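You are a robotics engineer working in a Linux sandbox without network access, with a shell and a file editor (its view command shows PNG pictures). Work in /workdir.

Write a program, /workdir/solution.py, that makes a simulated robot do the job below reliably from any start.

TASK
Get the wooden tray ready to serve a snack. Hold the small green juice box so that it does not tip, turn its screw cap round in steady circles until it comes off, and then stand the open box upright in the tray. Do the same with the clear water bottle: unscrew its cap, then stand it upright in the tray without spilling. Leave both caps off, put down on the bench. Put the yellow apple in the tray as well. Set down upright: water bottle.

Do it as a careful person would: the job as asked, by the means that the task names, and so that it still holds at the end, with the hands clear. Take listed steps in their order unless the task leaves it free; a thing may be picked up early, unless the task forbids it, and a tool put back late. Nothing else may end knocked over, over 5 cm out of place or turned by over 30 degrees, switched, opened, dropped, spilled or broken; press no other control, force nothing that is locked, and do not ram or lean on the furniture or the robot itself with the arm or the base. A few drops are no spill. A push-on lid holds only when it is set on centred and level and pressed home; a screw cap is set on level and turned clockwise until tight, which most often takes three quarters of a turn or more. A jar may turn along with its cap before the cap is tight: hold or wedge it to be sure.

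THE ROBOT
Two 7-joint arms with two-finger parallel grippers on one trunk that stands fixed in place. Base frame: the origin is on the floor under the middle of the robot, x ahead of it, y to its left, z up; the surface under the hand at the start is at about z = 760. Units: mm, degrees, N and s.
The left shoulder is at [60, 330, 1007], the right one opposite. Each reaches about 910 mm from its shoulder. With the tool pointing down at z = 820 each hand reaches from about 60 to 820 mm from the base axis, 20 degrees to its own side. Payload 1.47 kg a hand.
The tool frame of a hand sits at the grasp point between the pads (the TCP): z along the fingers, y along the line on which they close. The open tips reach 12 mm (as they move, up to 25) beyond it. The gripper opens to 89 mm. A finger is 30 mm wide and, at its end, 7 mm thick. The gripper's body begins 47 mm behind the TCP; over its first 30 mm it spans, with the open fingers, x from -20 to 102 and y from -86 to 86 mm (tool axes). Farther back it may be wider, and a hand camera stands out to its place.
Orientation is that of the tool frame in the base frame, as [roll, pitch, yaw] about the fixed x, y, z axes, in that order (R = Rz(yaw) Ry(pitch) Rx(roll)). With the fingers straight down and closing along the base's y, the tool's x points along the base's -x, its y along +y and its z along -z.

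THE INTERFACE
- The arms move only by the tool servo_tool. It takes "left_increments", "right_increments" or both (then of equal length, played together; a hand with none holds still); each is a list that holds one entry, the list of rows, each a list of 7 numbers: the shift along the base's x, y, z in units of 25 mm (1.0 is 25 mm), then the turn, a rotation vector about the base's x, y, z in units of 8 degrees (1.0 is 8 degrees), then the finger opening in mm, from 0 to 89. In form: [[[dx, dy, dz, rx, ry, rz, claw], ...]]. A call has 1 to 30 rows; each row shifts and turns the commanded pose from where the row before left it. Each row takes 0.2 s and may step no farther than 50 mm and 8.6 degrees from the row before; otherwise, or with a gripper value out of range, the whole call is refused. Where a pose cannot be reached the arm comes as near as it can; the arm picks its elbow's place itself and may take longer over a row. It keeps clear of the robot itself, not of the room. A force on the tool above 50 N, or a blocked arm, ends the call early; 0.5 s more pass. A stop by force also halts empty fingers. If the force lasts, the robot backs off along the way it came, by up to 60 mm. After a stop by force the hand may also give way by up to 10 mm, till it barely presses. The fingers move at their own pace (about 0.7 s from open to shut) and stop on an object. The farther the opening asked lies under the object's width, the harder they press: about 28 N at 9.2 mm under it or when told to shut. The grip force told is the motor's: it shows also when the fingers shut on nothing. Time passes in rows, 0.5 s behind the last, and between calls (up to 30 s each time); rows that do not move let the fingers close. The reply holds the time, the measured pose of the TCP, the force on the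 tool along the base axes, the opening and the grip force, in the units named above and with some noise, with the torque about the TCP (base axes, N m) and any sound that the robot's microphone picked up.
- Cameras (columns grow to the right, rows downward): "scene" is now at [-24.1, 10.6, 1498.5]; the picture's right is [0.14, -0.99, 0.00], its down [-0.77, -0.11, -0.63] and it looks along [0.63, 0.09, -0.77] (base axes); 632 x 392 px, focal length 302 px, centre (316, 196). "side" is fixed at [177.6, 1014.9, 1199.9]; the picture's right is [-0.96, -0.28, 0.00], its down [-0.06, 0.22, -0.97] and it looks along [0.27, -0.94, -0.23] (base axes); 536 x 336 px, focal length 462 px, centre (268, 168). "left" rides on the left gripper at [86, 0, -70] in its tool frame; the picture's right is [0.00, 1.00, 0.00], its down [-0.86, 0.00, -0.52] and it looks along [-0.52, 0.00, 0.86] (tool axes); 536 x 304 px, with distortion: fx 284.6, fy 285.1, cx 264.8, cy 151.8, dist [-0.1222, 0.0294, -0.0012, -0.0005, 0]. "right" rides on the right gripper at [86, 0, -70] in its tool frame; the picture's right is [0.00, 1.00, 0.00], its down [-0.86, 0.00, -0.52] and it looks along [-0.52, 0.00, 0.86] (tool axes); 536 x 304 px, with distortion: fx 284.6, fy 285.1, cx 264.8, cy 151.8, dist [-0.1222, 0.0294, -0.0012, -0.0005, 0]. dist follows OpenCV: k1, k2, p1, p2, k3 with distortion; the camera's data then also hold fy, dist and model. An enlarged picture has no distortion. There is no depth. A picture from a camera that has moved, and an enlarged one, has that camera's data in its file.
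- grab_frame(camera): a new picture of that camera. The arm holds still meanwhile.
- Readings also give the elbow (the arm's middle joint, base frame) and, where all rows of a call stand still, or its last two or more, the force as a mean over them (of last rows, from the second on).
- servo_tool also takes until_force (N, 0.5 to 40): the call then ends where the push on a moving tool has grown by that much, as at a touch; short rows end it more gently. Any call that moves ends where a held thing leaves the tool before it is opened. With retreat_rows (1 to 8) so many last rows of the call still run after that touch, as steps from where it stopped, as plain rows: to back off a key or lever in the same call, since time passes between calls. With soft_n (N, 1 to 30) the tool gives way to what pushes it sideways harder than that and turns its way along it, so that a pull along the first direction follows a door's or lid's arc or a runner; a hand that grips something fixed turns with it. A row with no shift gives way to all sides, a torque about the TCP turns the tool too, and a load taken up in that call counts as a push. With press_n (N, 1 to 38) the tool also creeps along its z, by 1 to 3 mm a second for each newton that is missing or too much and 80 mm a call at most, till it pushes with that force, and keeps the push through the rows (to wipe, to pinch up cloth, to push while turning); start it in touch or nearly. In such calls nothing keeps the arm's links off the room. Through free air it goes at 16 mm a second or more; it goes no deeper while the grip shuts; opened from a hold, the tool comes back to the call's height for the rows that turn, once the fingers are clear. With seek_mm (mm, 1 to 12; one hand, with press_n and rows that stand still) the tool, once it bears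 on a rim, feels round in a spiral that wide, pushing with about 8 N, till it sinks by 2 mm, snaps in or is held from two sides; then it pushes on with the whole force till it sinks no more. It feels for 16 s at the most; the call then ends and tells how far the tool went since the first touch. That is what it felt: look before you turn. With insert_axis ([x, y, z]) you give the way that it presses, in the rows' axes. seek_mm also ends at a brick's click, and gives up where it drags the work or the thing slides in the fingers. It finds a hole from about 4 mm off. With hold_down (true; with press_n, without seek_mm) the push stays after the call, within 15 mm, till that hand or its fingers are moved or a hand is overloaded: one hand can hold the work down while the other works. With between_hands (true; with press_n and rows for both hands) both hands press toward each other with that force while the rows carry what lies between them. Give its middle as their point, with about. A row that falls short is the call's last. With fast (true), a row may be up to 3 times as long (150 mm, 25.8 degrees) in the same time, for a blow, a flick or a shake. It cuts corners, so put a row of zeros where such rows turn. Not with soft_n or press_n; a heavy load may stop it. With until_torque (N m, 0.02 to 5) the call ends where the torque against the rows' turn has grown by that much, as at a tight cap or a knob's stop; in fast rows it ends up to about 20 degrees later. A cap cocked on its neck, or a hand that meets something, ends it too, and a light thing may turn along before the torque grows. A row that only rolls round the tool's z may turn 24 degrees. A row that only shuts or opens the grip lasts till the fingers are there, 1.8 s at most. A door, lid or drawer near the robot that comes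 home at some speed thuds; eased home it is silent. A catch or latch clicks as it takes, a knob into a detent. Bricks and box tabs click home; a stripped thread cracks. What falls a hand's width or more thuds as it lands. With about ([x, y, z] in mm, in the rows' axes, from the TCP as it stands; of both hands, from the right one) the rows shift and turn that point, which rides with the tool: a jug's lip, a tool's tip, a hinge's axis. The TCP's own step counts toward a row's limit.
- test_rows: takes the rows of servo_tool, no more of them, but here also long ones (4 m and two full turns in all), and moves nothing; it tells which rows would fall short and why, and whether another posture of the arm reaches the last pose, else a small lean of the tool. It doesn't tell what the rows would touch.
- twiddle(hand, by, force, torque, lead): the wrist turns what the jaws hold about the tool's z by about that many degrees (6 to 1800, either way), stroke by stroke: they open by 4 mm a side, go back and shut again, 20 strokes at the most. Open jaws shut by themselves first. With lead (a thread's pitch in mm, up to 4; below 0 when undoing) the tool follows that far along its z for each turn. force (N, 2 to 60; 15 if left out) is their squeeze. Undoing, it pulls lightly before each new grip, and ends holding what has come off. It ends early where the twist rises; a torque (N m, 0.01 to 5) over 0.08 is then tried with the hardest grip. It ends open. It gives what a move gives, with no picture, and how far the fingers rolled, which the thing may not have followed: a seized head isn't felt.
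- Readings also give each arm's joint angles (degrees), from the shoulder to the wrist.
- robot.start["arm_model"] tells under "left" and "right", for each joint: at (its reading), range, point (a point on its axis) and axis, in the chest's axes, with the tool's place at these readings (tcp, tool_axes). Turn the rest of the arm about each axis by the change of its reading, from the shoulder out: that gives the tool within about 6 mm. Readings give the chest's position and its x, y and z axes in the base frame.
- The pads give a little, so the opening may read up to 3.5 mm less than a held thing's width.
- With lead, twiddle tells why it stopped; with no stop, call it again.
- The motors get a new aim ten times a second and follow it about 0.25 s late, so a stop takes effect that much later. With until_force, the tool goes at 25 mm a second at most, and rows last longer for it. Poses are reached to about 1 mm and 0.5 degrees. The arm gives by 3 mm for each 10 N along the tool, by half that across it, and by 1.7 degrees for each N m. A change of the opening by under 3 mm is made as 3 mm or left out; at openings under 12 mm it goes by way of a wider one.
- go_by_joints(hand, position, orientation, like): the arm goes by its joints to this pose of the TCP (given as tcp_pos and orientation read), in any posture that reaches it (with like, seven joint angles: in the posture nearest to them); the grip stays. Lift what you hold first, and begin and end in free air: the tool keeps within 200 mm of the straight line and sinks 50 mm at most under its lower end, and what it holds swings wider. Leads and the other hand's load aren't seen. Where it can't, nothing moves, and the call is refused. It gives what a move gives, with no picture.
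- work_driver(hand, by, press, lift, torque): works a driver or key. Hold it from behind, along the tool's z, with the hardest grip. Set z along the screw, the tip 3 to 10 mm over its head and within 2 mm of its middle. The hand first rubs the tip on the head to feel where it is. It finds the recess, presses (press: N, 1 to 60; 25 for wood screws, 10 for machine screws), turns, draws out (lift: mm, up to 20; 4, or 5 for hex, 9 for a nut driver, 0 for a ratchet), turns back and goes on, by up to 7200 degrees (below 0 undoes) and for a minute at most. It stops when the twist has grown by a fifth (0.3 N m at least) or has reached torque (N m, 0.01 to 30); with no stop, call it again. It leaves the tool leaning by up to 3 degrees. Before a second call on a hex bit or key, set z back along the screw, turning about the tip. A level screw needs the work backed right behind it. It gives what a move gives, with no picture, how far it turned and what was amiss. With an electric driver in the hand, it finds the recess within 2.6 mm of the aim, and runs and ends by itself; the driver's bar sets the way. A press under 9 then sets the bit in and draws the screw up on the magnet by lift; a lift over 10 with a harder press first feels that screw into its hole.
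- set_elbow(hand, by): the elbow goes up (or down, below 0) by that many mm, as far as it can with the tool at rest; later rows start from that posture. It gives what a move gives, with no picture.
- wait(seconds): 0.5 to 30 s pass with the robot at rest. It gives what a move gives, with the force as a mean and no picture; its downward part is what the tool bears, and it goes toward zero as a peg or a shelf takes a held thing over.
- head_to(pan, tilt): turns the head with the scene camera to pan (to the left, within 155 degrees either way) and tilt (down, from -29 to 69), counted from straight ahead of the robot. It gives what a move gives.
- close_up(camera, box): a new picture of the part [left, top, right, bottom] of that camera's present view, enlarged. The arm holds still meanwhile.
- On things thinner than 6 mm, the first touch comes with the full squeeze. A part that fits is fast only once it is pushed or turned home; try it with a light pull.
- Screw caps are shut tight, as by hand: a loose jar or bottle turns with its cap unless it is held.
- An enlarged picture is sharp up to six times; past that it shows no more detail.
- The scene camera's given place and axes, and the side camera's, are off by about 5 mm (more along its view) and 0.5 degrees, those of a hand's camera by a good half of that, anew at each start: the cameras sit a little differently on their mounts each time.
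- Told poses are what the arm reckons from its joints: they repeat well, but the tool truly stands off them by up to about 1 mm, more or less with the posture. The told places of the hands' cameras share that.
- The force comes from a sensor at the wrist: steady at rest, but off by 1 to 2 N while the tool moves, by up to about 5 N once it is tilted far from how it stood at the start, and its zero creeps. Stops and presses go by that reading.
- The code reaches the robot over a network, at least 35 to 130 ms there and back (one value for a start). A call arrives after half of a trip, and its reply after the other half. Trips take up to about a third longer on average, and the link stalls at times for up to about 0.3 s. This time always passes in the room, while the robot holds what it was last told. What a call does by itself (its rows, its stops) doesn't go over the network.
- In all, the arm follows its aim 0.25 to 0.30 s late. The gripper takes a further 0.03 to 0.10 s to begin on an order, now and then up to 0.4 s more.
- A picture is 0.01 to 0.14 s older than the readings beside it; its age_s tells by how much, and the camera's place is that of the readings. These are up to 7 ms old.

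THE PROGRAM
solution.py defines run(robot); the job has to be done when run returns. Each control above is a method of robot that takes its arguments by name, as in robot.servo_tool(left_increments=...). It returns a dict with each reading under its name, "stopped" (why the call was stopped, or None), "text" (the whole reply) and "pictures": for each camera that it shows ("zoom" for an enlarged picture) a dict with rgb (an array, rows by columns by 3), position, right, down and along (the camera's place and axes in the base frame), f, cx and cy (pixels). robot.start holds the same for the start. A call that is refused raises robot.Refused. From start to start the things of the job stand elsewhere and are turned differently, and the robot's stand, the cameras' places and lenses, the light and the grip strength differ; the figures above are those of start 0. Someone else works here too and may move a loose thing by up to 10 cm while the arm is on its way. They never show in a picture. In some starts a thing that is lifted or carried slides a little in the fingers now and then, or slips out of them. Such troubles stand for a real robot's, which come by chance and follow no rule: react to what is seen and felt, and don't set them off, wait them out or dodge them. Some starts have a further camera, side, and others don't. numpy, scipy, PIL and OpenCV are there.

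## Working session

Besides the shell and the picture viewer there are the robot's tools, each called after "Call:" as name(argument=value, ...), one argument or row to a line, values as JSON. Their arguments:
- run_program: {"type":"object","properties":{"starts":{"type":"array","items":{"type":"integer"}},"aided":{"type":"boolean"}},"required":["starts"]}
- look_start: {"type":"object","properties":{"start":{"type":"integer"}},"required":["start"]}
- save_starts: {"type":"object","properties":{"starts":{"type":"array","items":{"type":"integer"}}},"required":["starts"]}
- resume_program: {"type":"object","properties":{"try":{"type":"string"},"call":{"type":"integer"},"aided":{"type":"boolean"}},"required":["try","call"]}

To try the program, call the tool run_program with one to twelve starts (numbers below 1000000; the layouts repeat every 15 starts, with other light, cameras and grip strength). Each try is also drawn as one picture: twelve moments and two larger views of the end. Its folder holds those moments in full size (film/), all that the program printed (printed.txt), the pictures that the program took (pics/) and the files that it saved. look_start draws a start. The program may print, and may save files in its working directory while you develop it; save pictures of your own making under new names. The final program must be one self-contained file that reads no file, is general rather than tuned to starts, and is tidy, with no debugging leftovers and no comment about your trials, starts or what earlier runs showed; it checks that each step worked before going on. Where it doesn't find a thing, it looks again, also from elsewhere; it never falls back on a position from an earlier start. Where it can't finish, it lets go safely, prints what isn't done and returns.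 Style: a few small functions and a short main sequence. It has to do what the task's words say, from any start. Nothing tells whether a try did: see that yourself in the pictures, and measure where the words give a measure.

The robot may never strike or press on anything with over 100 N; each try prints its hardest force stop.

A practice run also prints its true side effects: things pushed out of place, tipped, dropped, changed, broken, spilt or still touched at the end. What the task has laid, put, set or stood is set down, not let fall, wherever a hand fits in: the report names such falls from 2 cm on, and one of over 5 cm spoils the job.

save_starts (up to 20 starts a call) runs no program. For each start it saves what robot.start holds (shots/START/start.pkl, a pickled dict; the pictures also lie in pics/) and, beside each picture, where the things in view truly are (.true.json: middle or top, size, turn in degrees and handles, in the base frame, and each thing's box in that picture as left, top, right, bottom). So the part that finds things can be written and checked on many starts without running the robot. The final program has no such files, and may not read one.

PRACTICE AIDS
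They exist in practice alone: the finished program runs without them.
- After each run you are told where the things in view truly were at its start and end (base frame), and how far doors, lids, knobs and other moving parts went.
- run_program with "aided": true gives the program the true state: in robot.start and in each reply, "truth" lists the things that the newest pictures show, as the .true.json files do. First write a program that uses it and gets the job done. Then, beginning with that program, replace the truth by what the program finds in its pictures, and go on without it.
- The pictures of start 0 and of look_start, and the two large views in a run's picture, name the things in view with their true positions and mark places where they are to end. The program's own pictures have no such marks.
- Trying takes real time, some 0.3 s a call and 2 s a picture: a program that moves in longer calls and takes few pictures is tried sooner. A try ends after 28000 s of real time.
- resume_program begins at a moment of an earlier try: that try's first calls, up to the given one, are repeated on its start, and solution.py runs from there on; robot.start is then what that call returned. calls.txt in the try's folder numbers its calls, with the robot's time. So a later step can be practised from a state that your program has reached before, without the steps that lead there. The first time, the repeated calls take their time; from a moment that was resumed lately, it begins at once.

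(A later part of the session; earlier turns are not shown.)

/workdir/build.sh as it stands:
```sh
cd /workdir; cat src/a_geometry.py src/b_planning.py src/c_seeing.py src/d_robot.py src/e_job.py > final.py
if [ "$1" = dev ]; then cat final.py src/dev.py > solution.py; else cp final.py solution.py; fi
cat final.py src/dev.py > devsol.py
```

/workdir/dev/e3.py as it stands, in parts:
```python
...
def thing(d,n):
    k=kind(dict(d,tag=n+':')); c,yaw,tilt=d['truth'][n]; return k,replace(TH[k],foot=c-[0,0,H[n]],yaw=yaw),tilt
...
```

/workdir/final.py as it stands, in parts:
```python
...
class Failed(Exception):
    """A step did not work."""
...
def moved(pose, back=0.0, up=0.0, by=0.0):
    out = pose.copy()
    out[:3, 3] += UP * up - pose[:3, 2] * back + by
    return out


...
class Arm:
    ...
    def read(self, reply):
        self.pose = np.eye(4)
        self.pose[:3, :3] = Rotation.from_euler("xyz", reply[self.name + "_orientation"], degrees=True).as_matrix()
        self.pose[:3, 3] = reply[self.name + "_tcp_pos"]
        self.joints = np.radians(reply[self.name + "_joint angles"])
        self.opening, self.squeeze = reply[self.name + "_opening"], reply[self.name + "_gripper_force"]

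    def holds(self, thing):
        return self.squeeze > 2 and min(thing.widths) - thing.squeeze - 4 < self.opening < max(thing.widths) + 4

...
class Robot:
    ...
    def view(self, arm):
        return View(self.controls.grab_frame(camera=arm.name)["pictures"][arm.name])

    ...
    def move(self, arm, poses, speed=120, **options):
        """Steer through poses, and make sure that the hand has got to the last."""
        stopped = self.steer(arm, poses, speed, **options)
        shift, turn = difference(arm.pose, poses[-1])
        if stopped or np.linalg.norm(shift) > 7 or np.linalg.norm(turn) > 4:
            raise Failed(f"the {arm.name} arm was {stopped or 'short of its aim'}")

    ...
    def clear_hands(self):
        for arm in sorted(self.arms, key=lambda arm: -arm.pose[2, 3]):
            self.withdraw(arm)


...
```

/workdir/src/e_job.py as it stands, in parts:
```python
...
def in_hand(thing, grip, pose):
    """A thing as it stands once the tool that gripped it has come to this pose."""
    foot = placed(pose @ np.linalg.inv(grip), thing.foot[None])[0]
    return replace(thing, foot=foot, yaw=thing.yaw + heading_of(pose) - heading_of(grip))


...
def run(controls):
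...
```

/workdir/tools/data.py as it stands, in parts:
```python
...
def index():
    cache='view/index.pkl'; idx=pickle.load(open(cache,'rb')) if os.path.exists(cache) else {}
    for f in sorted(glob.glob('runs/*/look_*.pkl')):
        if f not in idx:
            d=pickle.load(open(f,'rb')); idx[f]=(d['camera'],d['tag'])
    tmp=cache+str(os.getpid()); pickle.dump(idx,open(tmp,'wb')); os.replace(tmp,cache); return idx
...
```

```bash
cd /workdir && cat src/c_seeing.py src/d_robot.py
```

```text
# ---------------------------------------------------------------- seeing

# For each colour: its hue, how far the hue may stray, and the least and the full depth of tint.
COLOURS = {"green": (-137, 14, 0.12, 0.45), "blue": (125, 22, 0.15, 0.5),
           "yellow": (-82, 10, 0.3, 0.6), "wood": (-57, 7, 0.3, 0.5)}
FAIR_MATCH, GOOD_MATCH = 0.36, 0.48


class Match(NamedTuple):
    score: float
    foot: np.ndarray
    yaw: float


def best(matches):
    return max(matches, key=lambda match: match.score, default=Match(0, None, 0))


class View:
    """A picture from a hand's camera. Its tint is red against green, plus 1j times blue against green."""

    def __init__(self, picture):
        self.position, self.focal, self.layers = np.array(picture["position"]), picture["f"], {}
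        lens = np.array([[self.focal, 0, picture["cx"]], [0, picture.get("fy", self.focal), picture["cy"]], [0, 0, 1]])
        self.projection = lens @ [picture["right"], picture["down"], picture["along"]]
        rgb = cv2.undistort(picture["rgb"], lens, np.array(picture.get("dist", np.zeros(5))))
        red, green, blue = cv2.split(cv2.GaussianBlur(rgb.astype(np.float32), (0, 0), 0.6) + 4)
        self.tint = np.log(red / green) + 1j * np.log(blue / green)
        for spread in (0.16, 0.07):
            grey = self.tint[(np.abs(self.tint) < spread) & (green > 60) & (green < 245)]
            if len(grey):
                self.tint -= np.median(grey.real) + 1j * np.median(grey.imag)
        fingers = ((green < 75) & (np.abs(self.tint) < 0.15)).astype(np.float32)
        self.clear = 1 - cv2.morphologyEx(fingers, cv2.MORPH_OPEN, np.ones((9, 9)))

    def pixels(self, points):
        seen = (points - self.position) @ self.projection.T
        return seen[..., :2] / np.maximum(seen[..., 2:], 5)

    def shows(self, look, foot, margin=15):
        pixel = self.pixels(foot + look.level * UP)
        return np.all((pixel > margin) & (pixel < np.array(self.clear.shape[::-1]) - margin))

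    def likeness(self, colour, scale):
        """How well each pixel has a colour, from 0 to 1; scale is in pixels a mm."""
        if colour == "blue lines":
            blue, width = (self.tint.imag - 0.4 * self.tint.real).astype(np.float32), int(min(9 * scale, 60)) | 1
            lines = cv2.morphologyEx(blue, cv2.MORPH_TOPHAT, np.ones((width, width)))
            return np.clip(np.minimum(lines, blue + 0.08) / 0.16, 0, 1) * self.clear
        if colour not in self.layers:
            hue, stray, least, full = COLOURS[colour]
            off = np.abs(wrapped(np.angle(self.tint, deg=True) - hue))
            depth = np.clip((np.abs(self.tint) - least) / (full - least), 0, 1)
            self.layers[colour] = (np.clip(2 - off / stray, 0, 1) * depth * self.clear).astype(np.float32)
        return self.layers[colour]

    def stencils(self, look, foot, yaw, halo):
        """Masks of where a look has its colour and of the halo around that, and their corner in the picture."""
        outlines = [self.pixels(points @ spin(yaw).T + foot).clip(-300, 850) for _, points in look.parts]
        corner = np.vstack(outlines).min(0).astype(int) - halo - 1
        canvas = np.zeros((np.vstack(outlines).max(0).astype(int) + halo + 2 - corner)[::-1], np.uint8)
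        for (paint, _), outline in zip(look.parts, outlines):
            cv2.fillConvexPoly(canvas, cv2.convexHull((16 * (outline - corner)).astype(np.int32)), paint, shift=4)
        inside = (canvas == COLOURED).astype(np.float32)
        around = cv2.dilate(inside, cv2.getStructuringElement(cv2.MORPH_ELLIPSE, (2 * halo + 1, 2 * halo + 1)))
        return inside, around * (canvas != COLOURED) * (canvas != EITHER), corner

    def match(self, look, foot, yaw, reach):
        """Slide a look over the picture by up to reach, to where it has the most colour against its halo."""
        middle = foot + look.level * UP
        scale = self.focal / np.linalg.norm(middle - self.position)
        pad = int(min(reach * scale, 150)) + 1
        *masks, corner = self.stencils(look, foot, yaw, int(look.halo * scale) + 2)
        cut, size = np.c_[np.eye(2), pad - corner], (masks[0].shape[1] + 2 * pad, masks[0].shape[0] + 2 * pad)
        tinted, clear = (cv2.warpAffine(layer, cut, size) for layer in (self.likeness(look.colour, scale), self.clear))
        inside, around = (cv2.matchTemplate(tinted, mask, cv2.TM_CCORR)
                          / np.maximum(cv2.matchTemplate(clear, mask, cv2.TM_CCORR), share * mask.sum() + 1)
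                          for mask, share in zip(masks, (0.75, 0.4)))
        _, score, _, peak = cv2.minMaxLoc(inside - around)
        ray = np.linalg.solve(self.projection, [*self.pixels(middle) + peak - pad, 1])
        found = self.position + ray * (middle[2] - self.position[2]) / min(ray[2], -1e-3)
        return Match(score, np.array([found[0], found[1], foot[2]]), yaw)

    def refine(self, thing, foot, yaw, reach):
        """The best match for a thing near a guess."""
        for window, turn in ((reach, 9), (10, 3), (5, 1)):
            turns = turn * np.array([0, -1, 1, -2, 2]) if thing.oblong else [0]
            score, foot, yaw = best(self.match(thing.look, foot, yaw + part, window) for part in turns)
        return Match(score, foot, yaw)

    def scan(self, thing):
        """The best match for a thing anywhere on the part of the bench that is in view."""
        step, yaws = max(80, int(0.65 * thing.radius)), range(0, 180 if thing.oblong else 1, 30)
        guesses = np.array(list(product(range(260, 1000, step), range(-480, 500, step), [BENCH])))
        rough = [best(self.match(thing.look, foot, yaw, 0.7 * step) for yaw in yaws)
                 for foot in guesses if self.shows(thing.look, foot, -30)]
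        fine = [self.refine(thing, foot, yaw, step / 3) for score, foot, yaw in rough if score > 0.2]
        return best(match for match in fine if self.shows(thing.look, match.foot) and abs(match.foot[1]) < 560)

    def confirm(self, thing):
        """The match for a thing that should be in this view, if it stands where it is thought to."""
        match = self.refine(thing, thing.foot, thing.yaw, 25)
        if match.score > FAIR_MATCH and np.linalg.norm(match.foot - thing.foot) < 16:
            return match
        raise Failed(f"the {thing.name} is not where it should be")

    def sag(self, thing):
        """How far a held thing is seen to have slid down in the fingers."""
        drops = np.arange(0, 0.5 * thing.height, 3)
        scores = [self.match(thing.look, thing.foot - drop * UP, thing.yaw, 2).score for drop in drops]
        return drops[np.argmax(scores)] if max(scores) > FAIR_MATCH else 0.0


# ---------------------------------------------------------------- moving

class Robot:
    """The robot's controls, its two arms, and what it knows of the things."""

    def __init__(self, controls, tray, things):
        self.controls, self.tray, self.things = controls, tray, [tray, *things]
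        self.arms = [Arm(controls.start, name) for name in ("left", "right")]
        self.lookouts = cycle(LOOKOUTS)
        self.setbacks = 0

    def other(self, arm):
        return self.arms[arm is self.arms[0]]

    def call(self, control, **arguments):
        try:
            reply = getattr(self.controls, control)(**arguments)
        except self.controls.Refused as refusal:
            raise Failed(f"{control} was refused: {refusal}")
        for arm in self.arms:
            arm.read(reply)
        return reply["stopped"]

    def view(self, arm):
        return View(self.controls.grab_frame(camera=arm.name)["pictures"][arm.name])

    def planner(self, arm, opening, ignore=None, load=None, other_joints=None):
        other = self.other(arm)
        other_balls = other.balls(other.joints if other_joints is None else other_joints, other.opening)
        return Planner(arm, [thing for thing in self.things if thing is not ignore], other_balls, opening, load)

    def swing(self, plans):
        """Take an empty hand to the start of the best plan that it can get to, and give that plan."""
        skip = max(self.setbacks - 1, 0) % max(len(plans), 1)
        for plan in (plans[skip:] + plans[:skip])[:8]:
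            arm = plan.arm
            via = self.planner(arm, arm.opening).detour(plan.first)
            if via is not None:
                if not np.allclose(via, (arm.joints + plan.first) / 2):
                    self.bend(arm, via)
                self.bend(arm, plan.first)
                return plan
        raise Failed("no arm finds a free way")

    def bend(self, arm, posture):
        count = int(np.degrees(np.abs(posture - arm.joints).max()) / 70) + 1
        for joints in np.linspace(arm.joints, posture, count + 1)[1:]:
            pose = arm.forward(joints)
            angles = Rotation.from_matrix(pose[:3, :3]).as_euler("xyz", degrees=True)
            stopped = self.call("go_by_joints", hand=arm.name, position=pose[:3, 3].tolist(),
                                orientation=angles.tolist(), like=np.degrees(joints).tolist())
            if stopped:
                raise Failed(f"the {arm.name} arm was {stopped}")

    def steer(self, arm, poses, speed=120, **options):
        """Go straight from pose to pose at this speed in mm/s; gives the reason if it was stopped."""
        rows = []
        for start, end in zip([arm.pose, *poses], poses):
            shift, turn = difference(start, end)
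            count = int(max(np.linalg.norm(shift) / (0.2 * speed), np.linalg.norm(turn) / 5)) + 1
            rows += [np.r_[shift / 25 / count, turn / 8 / count, arm.asked].tolist()] * count
        for first in range(0, len(rows), 30):
            stopped = self.call("servo_tool", **{arm.name + "_increments": [rows[first:first + 30]]}, **options)
            if stopped:
                return stopped
        return None

    def move(self, arm, poses, speed=120, **options):
        """Steer through poses, and make sure that the hand has got to the last."""
        stopped = self.steer(arm, poses, speed, **options)
        shift, turn = difference(arm.pose, poses[-1])
        if stopped or np.linalg.norm(shift) > 7 or np.linalg.norm(turn) > 4:
            raise Failed(f"the {arm.name} arm was {stopped or 'short of its aim'}")

    def fingers(self, arm, opening):
        arm.asked = float(opening)
        self.call("servo_tool", **{arm.name + "_increments": [[[0, 0, 0, 0, 0, 0, arm.asked]] * 3]})

    def grip(self, arm, thing):
        arm.load = thing
        width = thing.widths[int(thing.oblong and abs(wrapped(heading_of(arm.pose) - thing.yaw, 180)) > 45)]
        self.fingers(arm, width - thing.squeeze)
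        self.call("wait", seconds=0.5)
        if not arm.holds(thing):
            raise Failed(f"the fingers have not got the {thing.name}")

    def lower(self, arm, pose):
        """Lower a held thing till it touches, which is expected at this pose."""
        self.steer(arm, [moved(pose, up=12)], 25, until_force=6)
        self.steer(arm, [moved(pose, up=-20)], 8, until_force=4)

    def release(self, arm):
        self.fingers(arm, arm.load.opening)
        arm.load, arm.way_back = None, []
        self.steer(arm, way_out(arm.pose)[:1], 60)

    def hover(self, arm, poses, costs):
        """Put an empty hand into one of these poses in free air."""
        self.swing(self.planner(arm, 89).from_any_posture([[pose] for pose in poses], costs, 600))

    def withdraw(self, arm):
        """Put back whatever a hand is carrying, let go, and park it high at its own side, facing the bench."""
        if arm.way_back and arm.holds(arm.load):
            self.steer(arm, arm.way_back[:-1], 60)
            self.lower(arm, arm.way_back[-1])
        if arm.load:
            self.release(arm)
        if arm.pose[2, 3] < FREE_AIR - 5:
            self.steer(arm, [raised(arm.pose, FREE_AIR)])
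        parked = tool_pose([340, 460 * arm.side, BENCH + 470], -50 * arm.side, 30)
        if np.abs(arm.pose - parked).max() > 10:
            self.hover(arm, [parked], [0])

    def clear_hands(self):
        for arm in sorted(self.arms, key=lambda arm: -arm.pose[2, 3]):
            self.withdraw(arm)
```

```bash
cd /workdir && cat src/e_job.py src/dev.py
```

```text
# ---------------------------------------------------------------- finding things

LOOKOUTS = np.array([[x, y, BENCH] for x, y in
                     ((700, 100), (380, 220), (380, -200), (480, 20), (480, 400), (480, -380), (800, 200))])


def look_down(robot, point, distance):
    """A view of a point from as steeply above as an arm can get, the nearer arm unless that has failed."""
    arm = robot.arms[(int(point[1] < 0) + robot.setbacks) % 2]
    robot.withdraw(robot.other(arm))
    poses, costs = [], []
    for slant, turn in product((0, 14, 28, 42), (0, 30, -30, 60, -60)):
        heading = bearing(point - arm.points[0]) + turn
        pose = tool_pose(point - distance * tool_pose(point, heading, 90 - slant)[:3, 2], heading, 59 - slant)
        poses.append(raised(moved(pose, by=pose[:3, :3] @ [-86, 0, 70]), FREE_AIR))
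        costs.append(2 * slant + abs(turn) / 5)
    robot.hover(arm, poses, costs)
    return robot.view(arm)


def stand(robot, thing, match):
    """Note where a thing has been seen to stand."""
    in_tray = robot.tray.foot is not None and thing is not robot.tray and tray_depth(match.foot, robot.tray) > 0
    thing.foot, thing.yaw = np.array([*match.foot[:2], TRAY_FLOOR if in_tray else BENCH]), match.yaw


def keep_track(robot, view, thing):
    """Note a thing that shows in a view for the first time, or that has been moved."""
    if thing.foot is None or view.shows(thing.look, thing.foot):
        match = view.scan(thing)
        if match.score > GOOD_MATCH + 0.1 and (thing.foot is None or 20 < np.linalg.norm(match.foot - thing.foot) < 140):
            stand(robot, thing, match)


def locate(robot, thing):
    """Find a thing from above: where it was last, or else anywhere on the bench."""
    spots = islice(robot.lookouts, len(LOOKOUTS))
    spot = next(spots) if thing.foot is None else thing.foot
    for _ in range(2 * len(LOOKOUTS)):
        view = look_down(robot, spot, 450 if spot is thing.foot and thing is not robot.tray else 600)
        for other in robot.things:
            if other not in (thing, robot.tray):
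                keep_track(robot, view, other)
        match = view.scan(thing)
        if match.score < GOOD_MATCH:
            spot = next(spots, None)
            if spot is None:
                break
            continue
        aimed = spot is thing.foot and np.linalg.norm(match.foot - spot) < 60
        stand(robot, thing, view.refine(thing, np.array([*match.foot[:2], spot[2]]), match.yaw, 15))
        if aimed:
            return
        spot = thing.foot
    raise Failed(f"the {thing.name} cannot be found")


def survey(robot, *things):
    for thing in things:
        locate(robot, thing)
    robot.clear_hands()


def check_tray(robot, arm):
    """Make sure, with the camera of a parked hand, that the tray has not been moved."""
    view, tray = robot.view(arm), robot.tray
    here, there = view.match(tray.look, tray.foot, tray.yaw, 12), view.refine(tray, tray.foot, tray.yaw, 110)
    if there.score > here.score + 0.15:
        raise Failed("the tray has been moved")


# ---------------------------------------------------------------- choosing places and ways

LEVELS = ((BENCH + 25, 0), (TRAY_RIM + 30, 5), (BENCH + 150, 25), (BENCH + 245, 50))
TURNS = np.arange(-120, 121, 20)


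def headings_for(thing):
    return thing.yaw + np.arange(0, 360, 90) if thing.oblong else np.arange(0, 360, 15)


def approach_route(foot, height, heading, pitch):
    grip = tool_pose(foot + UP * height, heading, pitch)
    return [*way_out(grip)[::-1], grip]


def bench_spots(robot, thing, room):
    """Spots on the bench that have this much room, and the room that they have."""
    spots = np.array(list(product((385, 420, 455), range(-440, 441, 40), [BENCH])))
    others = [other for other in robot.things if other is not thing]
    gaps = np.minimum(room_gap(spots + 10 * UP, others), -tray_depth(spots, robot.tray))
    return zip(spots[gaps > room], gaps[gaps > room])


def tray_spots(tray, thing):
    x, y = TRAY_HALF - 36 - thing.radius
    local = np.array(list(product(np.linspace(-x, x, 8), np.linspace(-y, y, 5), [TRAY_FLOOR - BENCH])))
    return tray.foot + local @ spin(tray.yaw).T


def landings(robot, thing):
    """The balls that the gripper and the thing would fill, for each way of setting it down in the tray."""
    balls, ways = np.r_[gripper_balls(thing.opening), [[0, 0, 0, thing.radius]]], []
    for arm in robot.arms:
        poses = np.array([tool_pose(spot + UP * thing.grip_height, bearing(spot - arm.points[0]) + turn, pitch)
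                          for spot, turn, pitch in product(tray_spots(robot.tray, thing), (-30, 0, 30), thing.pitches)])
        centres = placed(poses[arm.reaches(poses)], balls[:, :3])
        ways.append(centres[(room_gap(centres, robot.things) - balls[:, 3]).min(1) > 10])
    return np.concatenate(ways), balls[:, 3]


def tray_places(robot, thing, later):
    """Places in the tray, each (foot, turns, cost); one costs the more, the fewer ways it leaves for later things."""
    spots = tray_spots(robot.tray, thing)
    costs = np.zeros(len(spots))
    for centres, radii in (landings(robot, other) for other in later):
        left = [((post_gap(centres, spot, thing.radius, thing.height) - radii).min(1) > 18).sum() for spot in spots]
        costs -= 30 * np.log((np.array(left) + 0.1) / (len(centres) + 0.1))
    return [(spot, TURNS, cost) for spot, cost in zip(spots, costs)]


def cap_places(robot, cap):
    return [(spot, TURNS[::2], np.linalg.norm(spot - cap.foot) / 30 - min(gap, 120) / 6)
            for spot, gap in bench_spots(robot, cap, 60)]


def carry_routes(pose, thing, places):
    """Routes that lift a thing, take it over to one of the places and leave it there, the cheapest first."""
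    routes, costs = [], []
    for foot, turns, cost in places:
        middle = (thing.foot + foot) / 2
        bends = ((middle, 0), ([thing.foot[0], foot[1], 0], 10), ([500, middle[1] / 2, 0], 15))
        for turn, (bend, detour), (level, toll) in product(turns, bends, LEVELS):
            if level > max(foot[2] + 15, thing.foot[2] - 15):
                stops = zip((thing.foot, bend, foot), (0, turn / 2, turn))
                flight = [carried(pose, thing.foot, [x, y, level], part) for (x, y, _), part in stops]
                end = moved(flight[-1], up=foot[2] - level)
                routes.append([pose, *flight, end, *way_out(end)])
                costs.append(cost + detour + toll + abs(turn) / 10)
    return np.reshape(routes, (-1, 7, 4, 4))[np.argsort(costs)], np.sort(costs)


def plan_carry(robot, arm, joints, pose, thing, places):
    """Plans to take a thing that is held in this posture and pose to one of the places."""
    routes, costs = carry_routes(pose, thing, places)
    reached = arm.reaches(routes[:, 4])
    routes, costs = routes[reached], costs[reached]
    heights = np.linspace(0.6 * thing.radius, max(thing.height - thing.radius, 0.6 * thing.radius), 5)
    load = np.c_[(thing.foot + heights[:, None] * UP - pose[:3, 3]) @ pose[:3, :3], np.full(5, thing.radius)]
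    loaded, empty = robot.planner(arm, thing.opening, thing, load), robot.planner(arm, thing.opening, thing)
    for first in range(0, len(routes), 600):
        index = first + loaded.passable(routes[first:first + 600, 1:5])
        plans = len(index) and empty.from_posture(joints, routes[index], costs[index])
        if plans:
            return plans
    return []


def plan_grips(robot, thing, routes, costs, sequel):
    """Plans for either arm to follow an approach route, rated together with the best plan for what follows."""
    grips, good = [], []
    for arm in robot.arms:
        plans = robot.planner(arm, thing.opening, thing).from_any_posture(routes, costs)
        grips += {plan.index: plan for plan in plans[::-1]}.values()
    for grip in sorted(grips, key=lambda plan: -plan.score)[:30]:
        sequels = sequel(grip) if len(good) < 6 else []
        if sequels:
            good.append(replace(grip, score=grip.score + sequels[0].score))
    return sorted(good, key=lambda plan: -plan.score)


def plan_pick(robot, thing, places):
    """Plans to grip a thing such that it can then be carried to one of the places."""
    routes = [approach_route(thing.foot, thing.grip_height, heading, pitch)
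              for heading in headings_for(thing) for pitch in thing.pitches]
    return plan_grips(robot, thing, routes, np.zeros(len(routes)),
                      lambda grip: plan_carry(robot, grip.arm, grip.last, grip.route[-1], thing, places))


def plan_turn(robot, holder, joints, thing):
    """Plans for the other hand to come down on the cap of a held container and to sweep half a turn."""
    hold, cap, routes = holder.forward(joints), thing.cap, []
    point = [*hold[:2, 3], BENCH + thing.height - cap.height + cap.grip_height]
    for start in heading_of(hold) + np.array([-90, 90]):
        sweep = [tool_pose(point, start + turn, 90) for turn in (0, 90, 180)]
        routes.append([raised(moved(sweep[0], up=80), FREE_AIR), *sweep, moved(sweep[2], up=60)])
    planner = robot.planner(robot.other(holder), cap.opening, thing, other_joints=joints)
    return planner.from_any_posture(routes, [0, 0], 300)


def plan_hold(robot, thing, stands):
    """Plans to hold a container from the side at one of the stands, each (foot, heading, cost)."""
    routes = [approach_route(foot, thing.hold_height, heading, 8) for foot, heading, _ in stands]
    return plan_grips(robot, thing, routes, [cost for _, _, cost in stands],
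                      lambda grip: plan_turn(robot, grip.arm, grip.last, thing))


# ---------------------------------------------------------------- handling things

def take(robot, thing, plans):
    """Close a hand on a thing, watching on the way that it still stands there; gives that arm."""
    plan = robot.swing(plans)
    arm, (entry, near, grip) = plan.arm, plan.route
    robot.fingers(arm, thing.opening)
    for pose in (entry, (entry + near) / 2):
        robot.move(arm, [pose], 25, until_force=8)
        view = robot.view(arm)
        if view.shows(thing.look, thing.foot, 40):
            view.confirm(thing)
    robot.move(arm, [near], 25, until_force=8)
    shift = (robot.view(arm).confirm(thing).foot - thing.foot) / 2
    robot.move(arm, [moved(near, by=shift), moved(grip, by=shift)], 25, until_force=8)
    robot.grip(arm, thing)
    thing.foot, view = np.array([*arm.pose[:2, 3], thing.foot[2]]), robot.view(arm)
    thing.yaw += wrapped(heading_of(arm.pose) - thing.yaw, 90)
    if view.shows(thing.look, thing.foot):
        thing.foot = view.confirm(thing).foot
    return arm


def in_hand(thing, grip, pose):
    """A thing as it stands once the tool that gripped it has come to this pose."""
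    foot = placed(pose @ np.linalg.inv(grip), thing.foot[None])[0]
    return replace(thing, foot=foot, yaw=thing.yaw + heading_of(pose) - heading_of(grip))


def carry(robot, thing, plans):
    """Take a held thing along the best plan, watching how it sits in the fingers, and set it down."""
    if not plans:
        raise Failed(f"there is no way to carry the {thing.name}")
    arm, (grip, lifted, bend, over, end, *_) = plans[0].arm, plans[0].route
    arm.way_back = [grip]
    for pose, speed in ((moved(grip, up=20), 25), (lifted, 50), (bend, 100), (over, 100)):
        robot.move(arm, [pose], speed)
        sag = robot.view(arm).sag(in_hand(thing, grip, arm.pose))
        if not arm.holds(thing) or (sag > 14 and pose is not over):
            raise Failed(f"the {thing.name} has slipped")
        arm.way_back.insert(0, pose)
    landed = in_hand(thing, grip, end)
    if tray_depth(landed.foot, robot.tray) > 0:
        check_tray(robot, robot.other(arm))
    robot.lower(arm, end)
    if arm.pose[2, 3] > end[2, 3] + sag + 22:
        raise Failed(f"the {thing.name} has come down on something")
    thing.foot, thing.yaw = landed.foot, landed.yaw
    robot.release(arm)
    robot.view(arm).confirm(thing)
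    robot.withdraw(arm)


def transport(robot, thing, plans, places):
    arm = take(robot, thing, plans)
    carry(robot, thing, plan_carry(robot, arm, arm.joints, arm.pose, thing, places))


def rearrange(robot, thing, places):
    """Move a thing to one of these places on the bench, if a hand can."""
    plans = plan_pick(robot, thing, places)
    if plans:
        transport(robot, thing, plans, places)
        survey(robot, thing)


def hold(robot, thing):
    """Grip a container from the side, first moving it into the open if it is hemmed in; gives that arm."""
    def plan_here():
        return plan_hold(robot, thing, [(thing.foot, heading, 0) for heading in headings_for(thing)])

    survey(robot, thing)
    plans = plan_here()
    if not plans or plans[0].score < 25:
        stands = [(spot, heading, np.linalg.norm(spot - thing.foot) / 30)
                  for spot, _ in bench_spots(robot, thing, 90) for heading in (-105, -15, 15, 105)]
        rearrange(robot, thing, [(stands[plan.index][0], wrapped(stands[plan.index][1] - headings_for(thing)), -plan.score)
                                 for plan in plan_hold(robot, thing, stands)])
        plans = plan_here()
    return take(robot, thing, plans)


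def grip_cap(robot, holder, thing):
    """Close the other hand on the cap, centred between two opposite views, in which the camera's errors cancel."""
    arm, feet = robot.other(holder), []
    sweep = robot.swing(plan_turn(robot, holder, holder.joints, thing)).route[1:4]
    robot.fingers(arm, thing.cap.opening)
    for poses in (sweep, sweep[::-1]):
        robot.move(arm, [moved(pose, up=60) for pose in poses])
        feet.append(robot.view(arm).confirm(thing).foot)
    grip = sweep[0].copy()
    grip[:2, 3] = np.mean(feet, 0)[:2]
    robot.move(arm, [moved(grip, up=60), grip], 25, until_force=8)
    robot.grip(arm, thing.cap)
    return arm


def unscrew(robot, arm, cap):
    """Turn a gripped cap half a turn at a time until it comes off, and lift it."""
    closed = arm.asked
    for _ in range(8):
        if "come off" in str(robot.call("twiddle", hand=arm.name, by=-180, lead=-3, force=25, torque=1.5)):
            arm.asked, arm.way_back = closed, [arm.pose]
            robot.move(arm, [moved(arm.pose, up=40)], 25, until_force=8)
            if not arm.holds(cap):
                raise Failed(f"the {cap.name} has slipped")
            cap.foot = arm.pose[:3, 3] - cap.grip_height * UP
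            return
        robot.fingers(arm, cap.opening - 4)
        robot.move(arm, [carried(arm.pose, arm.pose[:3, 3], arm.pose[:3, 3], turn) for turn in (-90, -180)])
    raise Failed(f"the {cap.name} does not come off")


# ---------------------------------------------------------------- the job

def uncap(robot, thing):
    """See to it that a container's cap is off and lies on the bench; a hand may go on holding the container."""
    cap = thing.cap
    if cap in robot.things:
        survey(robot, cap)
        if tray_depth(cap.foot, robot.tray) > 0:
            places = cap_places(robot, cap)
            transport(robot, cap, plan_pick(robot, cap, places), places)
        return
    holder = hold(robot, thing)
    arm = grip_cap(robot, holder, thing)
    unscrew(robot, arm, cap)
    thing.look = thing.open_look
    robot.things.append(cap)
    plans = plan_carry(robot, arm, arm.joints, arm.pose, cap, cap_places(robot, cap))
    if not plans:
        robot.withdraw(holder)
        plans = plan_carry(robot, arm, arm.joints, arm.pose, cap, cap_places(robot, cap))
    carry(robot, cap, plans)


def serve(robot, thing, *later):
    """See to it that a thing stands in the tray, leaving room for the later ones."""
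    for arm in robot.arms:
        if arm.load is thing:
            plans = plan_carry(robot, arm, arm.joints, arm.pose, thing, tray_places(robot, thing, later))
            if plans and plans[0].score > -25:
                return carry(robot, thing, plans)
            robot.withdraw(arm)
    survey(robot, robot.tray, thing)
    if tray_depth(thing.foot, robot.tray) > thing.radius:
        return
    places = tray_places(robot, thing, later)
    plans = plan_pick(robot, thing, places)
    if not plans or plans[0].score < -45:
        rearrange(robot, thing, [(spot, TURNS, abs(spot[1] - 40) / 5) for spot, _ in bench_spots(robot, thing, 90)])
        plans = plan_pick(robot, thing, places)
    transport(robot, thing, plans, places)


def persist(robot, step, things):
    """Try a step till it works; after each setback both hands put back what they hold and clear the bench."""
    for setbacks in range(6):
        robot.setbacks = setbacks
        try:
            return step(robot, *things)
        except Failed as problem:
            reason = problem
            robot.clear_hands()
    raise reason


def run(controls):
    box, bottle, apple, tray = make_box(), make_bottle(), make_apple(), make_tray()
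    robot = Robot(controls, tray, [box, bottle, apple])
    job = [("uncap the juice box", uncap, [box]),
           ("stand the juice box in the tray", serve, [box, bottle, apple]),
           ("uncap the water bottle", uncap, [bottle]),
           ("stand the water bottle in the tray", serve, [bottle, apple]),
           ("put the apple in the tray", serve, [apple])]
    checks = [(f"check the step '{task}'", step, things[:1]) for task, step, things in job]
    steps = [("find the things", survey, [tray, bottle, apple, box]), *job, *checks]
    for done, (_, step, things) in enumerate(steps):
        try:
            persist(robot, step, things)
        except Failed as problem:
            left = steps[done:max(done, len(job)) + 1]
            print(f"Not done: {'; '.join(task for task, _, _ in left)}. The reason: {problem}.")
            return


# ---------------------------------------------------------------- development only
import pickle, time, builtins, sys
np.set_printoptions(precision=1, suppress=True, linewidth=250)
LOG = {"truth": {}, "n": 0, "fake": "fake" in sys.argv[0]}
def log(*words):
    line = " ".join(str(w) for w in words)
    if LOG["fake"] or line[:4] in ("FAIL", "NOTE"):
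        print(line[:200])
    if not LOG["fake"]:
        with open("trace.txt", "a") as f:
            f.write(line + "\n")

def note_truth(reply):
    t = reply.get("truth")
    if t is None:
        return
    t = t["things"] if isinstance(t, dict) else t
    for x in t:
        n = x["name"]
        if n == "lid":
            n = "juice cap" if max(x["size"]) < 30 else "bottle cap"
        if n not in ("juice box", "water bottle", "apple", "tray", "juice cap", "bottle cap"):
            continue
        new = (np.array(x.get("centre", x.get("top"))), x["yaw"], x.get("tilt", 0))
        old = LOG["truth"].get(n)
        if old is not None and (np.linalg.norm(old[0] - new[0]) > 1.5 or abs(old[2] - new[2]) > 1):
            log("        TRUE", n, old[0], "->", *new)
        LOG["truth"][n] = new

class Tracer:
    def __init__(self, controls):
        self.c, self.start, self.Refused = controls, controls.start, controls.Refused
        note_truth(self.start)
    def __getattr__(self, control):
        def call(**a):
            r = getattr(self.c, control)(**a)
            robot = LOG["robot"]
            if control == "grab_frame":
                note_truth(r); LOG["n"] += 1
                who = sys._getframe(2).f_code.co_name
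                log("    picture", LOG["n"], a["camera"], who)
                if not LOG["fake"]:
                    pickle.dump(dict(camera=a["camera"], tag=who, picture=r["pictures"][a["camera"]], truth=dict(LOG["truth"]),
                                     belief={t.name: (t.foot, t.yaw, t.look is t.open_look) for t in robot.things},
                                     poses=[x.pose for x in robot.arms]), open("shot_%03d.pkl" % LOG["n"], "wb"))
                return r
            h = a.get("hand") or ("left" if "left_increments" in a else "right" if "right_increments" in a else LOG.get("hand", "left"))
            LOG["hand"] = h
            extra = [k + ": " + str(v) for k, v in r.items() if not k.startswith(("left_", "right_", "chest", "pictures", "truth", "text", "stopped", "head")) and "joints allow" not in k and k != "t"]
            R = Rotation.from_euler("xyz", r[h + "_orientation"], degrees=True).as_matrix()
            log("   ", r["t"], control, h, np.array(r[h + "_tcp_pos"]), "h%.0f" % wrapped(bearing(R[:, 1]) + 90), "F", np.array(r[h + "_force"]), "w", r[h + "_opening"], r[h + "_gripper_force"], np.round(r[h + "_joint angles"]), r["stopped"] or "", *extra)
            note_truth(r)
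            return r
        return call

def _wrap(owner, name, after=None, before=None):
    plain = owner[name] if isinstance(owner, dict) else getattr(owner, name)
    def wrapper(*a, **k):
        if before: before(*a)
        t = time.time()
        try:
            out = plain(*a, **k)
        except Failed as e:
            if name in ("uncap", "serve", "survey") and not hasattr(e, "told"): log("FAIL", name, e); e.told = 1
            raise
        if after: after(out, time.time() - t, *a)
        return out
    if isinstance(owner, dict): owner[name] = wrapper
    else: setattr(owner, name, wrapper)

def _err(thing, foot):
    t = LOG["truth"].get(thing.name)
    return "" if t is None or foot is None else "err %s" % (foot - t[0])[:2]
_G = globals()
_init = Robot.__init__
def _new(self, controls, *a):
    LOG["robot"] = self; _init(self, Tracer(controls), *a)
Robot.__init__ = _new
for _n in ("uncap", "serve", "survey", "rearrange"):
    _wrap(_G, _n, before=lambda r, t, *a, n=_n: log(n, t.name))
for _n in ("plan_pick", "plan_hold"):
    _wrap(_G, _n, lambda out, dt, r, t, *a, n=_n: log(" ", n, t.name, "%.1fs" % dt, [(p.arm.name, round(p.score)) for p in out]))
_wrap(_G, "take", before=lambda r, t, p: log("take", t.name, p and (p[0].arm.name, round(p[0].score))))
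_wrap(_G, "carry", before=lambda r, t, p: log("carry", t.name, p and (round(p[0].score), p[0].route[4][:3, 3])))
_wrap(_G, "stand", lambda out, dt, r, t, m: log("  stand", t.name, t.foot, round(t.yaw), "%.2f" % m.score, _err(t, t.foot)))
_wrap(View, "scan", lambda m, dt, v, t: log("      scan", t.name, "%.2f" % m.score, m.foot, _err(t, m.foot)))
_wrap(View, "sag", lambda s, dt, v, t: log("      sag", t.name, s))
def _refined(m, dt, v, t, *a):
    who = sys._getframe(2).f_code.co_name
    if who in ("confirm", "check_tray"):
        log("      " + who, t.name, "%.2f" % m.score, (m.foot - t.foot)[:2], _err(t, m.foot), "here %.2f" % v.match(t.look, t.foot, t.yaw, 12).score if who == "check_tray" else "")
_wrap(View, "refine", _refined)
```

```bash
cd /workdir && python - <<'EOF'
import re
p='src/e_job.py'
s=open(p).read()
old=s[s.index("    arm.way_back = [grip]\n"):s.index("    landed = in_hand(thing, grip, end)")]
new='''    arm.way_back, sag = [grip], 0.0
    for pose, speed in ((moved(grip, up=20), 25), (lifted, 50), (bend, 100), (over, 100)):
        robot.move(arm, [moved(pose, up=sag)], speed)
        sag = robot.view(arm).sag(in_hand(thing, grip, arm.pose))
        if not arm.holds(thing) or (sag > 20 and pose is not over):
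            raise Failed(f"the {thing.name} has slipped")
        arm.way_back.insert(0, arm.pose)
'''
s=s.replace(old,new)
old=s[s.index("    for setbacks in range(6):"):s.index("def run(controls)")]
new='''    for setbacks in range(8):
        robot.setbacks = setbacks
        try:
            if setbacks:
                robot.clear_hands()
            return step(robot, *things)
        except Failed as problem:
            reason = problem
    robot.clear_hands()
    raise reason


'''
s=s.replace(old,new)
open(p,'w').write(s)
EOF
sh build.sh dev; cat tools/brief.py; sed -n 1,200p tools/fake.py; ls runs | tail -8
```

```text
"""Short summary of the traces of runs."""
import sys,re,numpy as np
for f in sys.argv[1:]:
    L=open(f+'/trace.txt').read().splitlines(); out=[]
    conf=[(float(re.search(r' (-?\d\.\d\d) ',l)[1]),l.strip()) for l in L if l.strip().startswith('confirm')]
    stand=[(float(re.search(r' (-?\d\.\d\d)( |$)',l)[1]),l.strip()) for l in L if l.strip().startswith('stand')]
    err=[(np.hypot(*map(float,m[1].split())),l.strip()) for l in L if l.strip().startswith(('confirm','stand')) and (m:=re.search(r'err \[(.*?)\]',l))]
    sag=[round(float(l.split()[-1])) for l in L if l.strip().startswith('sag')]
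    gain=[round(float(re.search(r'tray (-?\d\.\d\d)',l)[1])-float(l.split()[-1]),2) for l in L if l.strip().startswith('check_tray tray')]
    takes=' '.join(l.split()[1][0]+l.split("('")[-1][0].upper()+l.split()[-1][:-1] for l in L if l.startswith('take'))
    force=max((np.linalg.norm(np.array(m[1].split(),float)),l.split()[0]) for l in L if (m:=re.search(r' F \[(.*?)\]',l)))
    print(f[5:],takes,'| conf',min(conf)[1][8:30],'| stand',min(stand)[0],min(stand)[1].split()[1],'| sag',max(sag or [0]),'| gain',max(gain or [0]),'| F %.0f@%s'%force,'| pics',sum('picture' in l for l in L), ('| err %.0f %s'%(max(err)[0],max(err)[1][:24]) if err else ''))
    for l in L:
        if l.startswith('FAIL'): print('     ',l[:170])
"""Kinematic stand-in for the robot, to test planning offline."""
import sys,pickle,json,time,io,contextlib,importlib.util
import numpy as np
from scipy.spatial.transform import Rotation
NOISE=1.0
def load(path='devsol.py'):
    spec=importlib.util.spec_from_file_location('sol',path); S=importlib.util.module_from_spec(spec); sys.modules['sol']=S; spec.loader.exec_module(S); return S
H={'tray':12,'juice box':59,'water bottle':106.5,'apple':33,'juice cap':5.5,'bottle cap':6.5}
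def layout(s):
    if s<15:
        T={x['name']:x for x in json.load(open(f'shots/{s}/pics/000_scene.true.json'))['things']}
        return {n:[np.array(T[n].get('centre',T[n].get('top')),float),T[n]['yaw']] for n in('juice box','water bottle','apple','tray')}
    r=np.random.default_rng(s)
    while True:
        L={'juice box':[np.array([r.uniform(280,520),r.uniform(-260,300),819]),r.uniform(-180,180)],
           'water bottle':[np.array([r.uniform(270,500),r.uniform(-60,450),866.5]),0.],
           'apple':[np.array([r.uniform(275,490),r.uniform(-390,-60),793]),0.],
           'tray':[np.array([r.uniform(600,870),r.uniform(-30,230),772]),r.uniform(-180,180)]}
        P=np.array([L[n][0] for n in('juice box','water bottle','apple')])
        d=np.linalg.norm(P[:,None,:2]-P[:,:2],axis=-1)+1e3*np.eye(3)
        a=np.radians(L['tray'][1]); loc=(P-L['tray'][0])[:,:2]@np.array([[np.cos(a),-np.sin(a)],[np.sin(a),np.cos(a)]])
        if d.min()>98 and (np.abs(loc)-[200,140]).max(1).min()>45 and (L['tray'][0][0]>720 or r.random()<0.3): return L
class Fake:
    class Refused(Exception): pass
    def __init__(s,S,start):
        s.S=S; s.start=pickle.load(open(f'shots/{start%15}/start.pkl','rb')); s.t=0; s.calls=0
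        s.arms={n:S.Arm(s.start,n) for n in('left','right')}
        s.obj=layout(start); s.held={'left':None,'right':None}; s.w={'left':88.8,'right':88.8}; s.f={'left':0,'right':0}
        s.on={'juice cap':'juice box','bottle cap':'water bottle'}; s.sync(); s.start['truth']=s.truth(); s.short=0
    def sync(s):
        for c,b in s.on.items(): s.obj[c]=[s.obj[b][0]+[0,0,56.5 if c=='juice cap' else 103],s.obj[b][1]]
    def truth(s):
        return [dict(name='lid' if 'cap' in n else n,size=[27 if n=='juice cap' else 32],centre=list(v[0]),yaw=v[1],tilt=0) for n,v in s.obj.items()]
    def reply(s,stopped=None):
        s.calls+=1
        r={'t':round(s.t,1),'stopped':stopped,'text':''}
        for n,a in s.arms.items():
            T=a.forward(a.joints); h=s.held[n]
            wt={'juice box':2.1,'water bottle':5.3,'apple':1.8}.get(h,0)*(h is not None and s.obj[h][0][2]-H[h]>774)
            r.update({n+'_tcp_pos':list(T[:3,3]),n+'_orientation':list(Rotation.from_matrix(T[:3,:3]).as_euler('xyz',degrees=True)),n+'_joint angles':list(np.degrees(a.joints)),n+'_opening':s.w[n],n+'_gripper_force':s.f[n],n+'_force':[0,0,-wt],n+'_torque':[0,0,0]})
        return r
    def setq(s,n,q):
        a=s.arms[n]; A=a.forward(a.joints); B=a.forward(q); a.joints=q; h=s.held[n]
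        if h and h not in s.on:
            D=B@np.linalg.inv(A); s.obj[h]=[D[:3,:3]@s.obj[h][0]+D[:3,3],s.obj[h][1]+np.degrees(np.arctan2(D[1,0],D[0,0]))]; s.sync()
    def floor(s,h):
        tr=s.S.replace(s.S.make_tray(),foot=s.obj['tray'][0],yaw=s.obj['tray'][1])
        return 772 if s.S.tray_depth(s.obj[h][0],tr)>0 else 760
    def fingers(s,n,w):
        p=s.arms[n].forward(s.arms[n].joints)
        W=0;name=None
        for o,(c,yaw) in s.obj.items():
            if o=='tray': continue
            dz=p[2,3]-c[2]
            if np.linalg.norm(p[:2,3]-c[:2])<14 and (12<dz<28 if 'cap' in o else -20<dz<45):
                name=o; W={'apple':75,'water bottle':64,'juice cap':27,'bottle cap':32}.get(o) or (48 if abs(s.S.wrapped(s.S.heading_of(p)-yaw,180))>45 else 38)
        if w<W: s.held[n]=name; s.w[n]=W-1; s.f[n]=min(28,3*(W-w))
        else:
            h=s.held[n]
            if h and h not in s.on: s.obj[h][0][2]=s.floor(h)+H[h]; s.sync()
            s.held[n]=None; s.w[n]=w; s.f[n]=0
    def servo_tool(s,left_increments=None,right_increments=None,until_force=None,**k):
        n='left' if left_increments else 'right'; rows=np.array((left_increments or right_increments)[0]); a=s.arms[n]
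        assert len(rows)<=30 and np.linalg.norm(rows[:,:3],axis=1).max()<=2 and np.linalg.norm(rows[:,3:6],axis=1).max()<=1.075
        T=a.forward(a.joints)
        for r in rows:
            T=T.copy(); T[:3,3]+=r[:3]*25; T[:3,:3]=Rotation.from_rotvec(r[3:6]*8,degrees=True).as_matrix()@T[:3,:3]
            q,miss=a.solve(a.joints[None],T[None],6); s.setq(n,q[0]); s.t+=max(0.2,np.linalg.norm(r[:3]) if until_force else 0)
            if miss[0]>2: s.short+=1
            if not np.any(r[:6]) and len(rows)==3: s.fingers(n,r[6])
            h=s.held[n]
            if until_force and h and h not in s.on and r[2]<0 and s.obj[h][0][2]-H[h]<s.floor(h): s.t+=.5; return s.reply('touch')
        s.t+=0.6; return s.reply()
    def go_by_joints(s,hand,position,orientation,like):
        s.setq(hand,np.radians(like)); s.t+=2; return s.reply()
    def twiddle(s,hand,**k):
        a=s.arms[hand]; T=a.forward(a.joints)
        for i in range(30):
            T=T.copy(); T[:3,:3]=Rotation.from_euler('z',6,degrees=True).as_matrix()@T[:3,:3]; a.joints=a.solve(a.joints[None],T[None],4)[0][0]
        s.fingers(hand,0); s.t+=10; s.tw=getattr(s,'tw',0)+1
        if s.tw%2: s.fingers(hand,46); return s.reply()
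        s.on.pop(s.held[hand]); return s.reply('it has come off its thread and is still held')
    def wait(s,seconds): s.t+=seconds; return s.reply()
    def grab_frame(s,camera):
        T=s.arms[camera].forward(s.arms[camera].joints); R=T[:3,:3]
        return {'pictures':{camera:dict(position=T[:3,3]+R@[86,0,-70],right=R@[0,1,0],down=R@[-.857,0,-.515],along=R@[-.515,0,.857],f=285.,cx=266.,cy=152.,rgb=np.full((304,536,3),128,np.uint8))},'truth':s.truth()}
    def match(s,view,look,foot,yaw,reach):
        S=s.S; robot=S.LOG['robot']; caps=[t.cap for t in robot.things if t.cap]
        t=next(t for t in robot.things+caps if look is t.look); c,y=s.obj[t.name]; true=c-[0,0,H[t.name]]
        dy=abs(S.wrapped(yaw-y,180)) if t.oblong else 0
        if np.abs(true-foot)[:2].max()>reach+1 or not view.shows(look,true,0): return S.Match(0.,foot,yaw)
        return S.Match(0.9-dy/100-abs(true[2]-foot[2])/200,np.r_[true[:2]+NOISE*s.rng.normal(size=2)*(reach>4),foot[2]],yaw)
def one(start,verbose=False):
    S=load()
    f=Fake(S,start); f.rng=np.random.default_rng(start); S.View.match=lambda v,*a:f.match(v,*a); out=io.StringIO(); t=time.time()
    try:
        with contextlib.redirect_stdout(out): S.run(f)
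    except Exception as e:
        import traceback; out.write('FAILED '+traceback.format_exc())
    txt=out.getvalue(); open(f'view/fake_{start}.txt','w').write(txt)
    fail=[l for l in txt.splitlines() if 'FAIL' in l or 'not done' in l.lower()]
    takes=' '.join(l.split()[1][0]+l.split("('")[-1][0].upper()+l.split()[-1][:-1] for l in txt.splitlines() if l.startswith('take'))
    return f"{start} cpu {time.time()-t:.0f} t {f.t:.0f} calls {f.calls} short {f.short} {fail or 'ok'} {takes}"
if __name__=='__main__':
    from multiprocessing import Pool
    with Pool(2,maxtasksperchild=1) as p:
        for l in p.imap(one,[int(a) for a in sys.argv[1:]]): print(l,flush=True)
008_start28
008_start29
009_start27
010_start27
011_start17
011_start20
011_start24
011_start26
```

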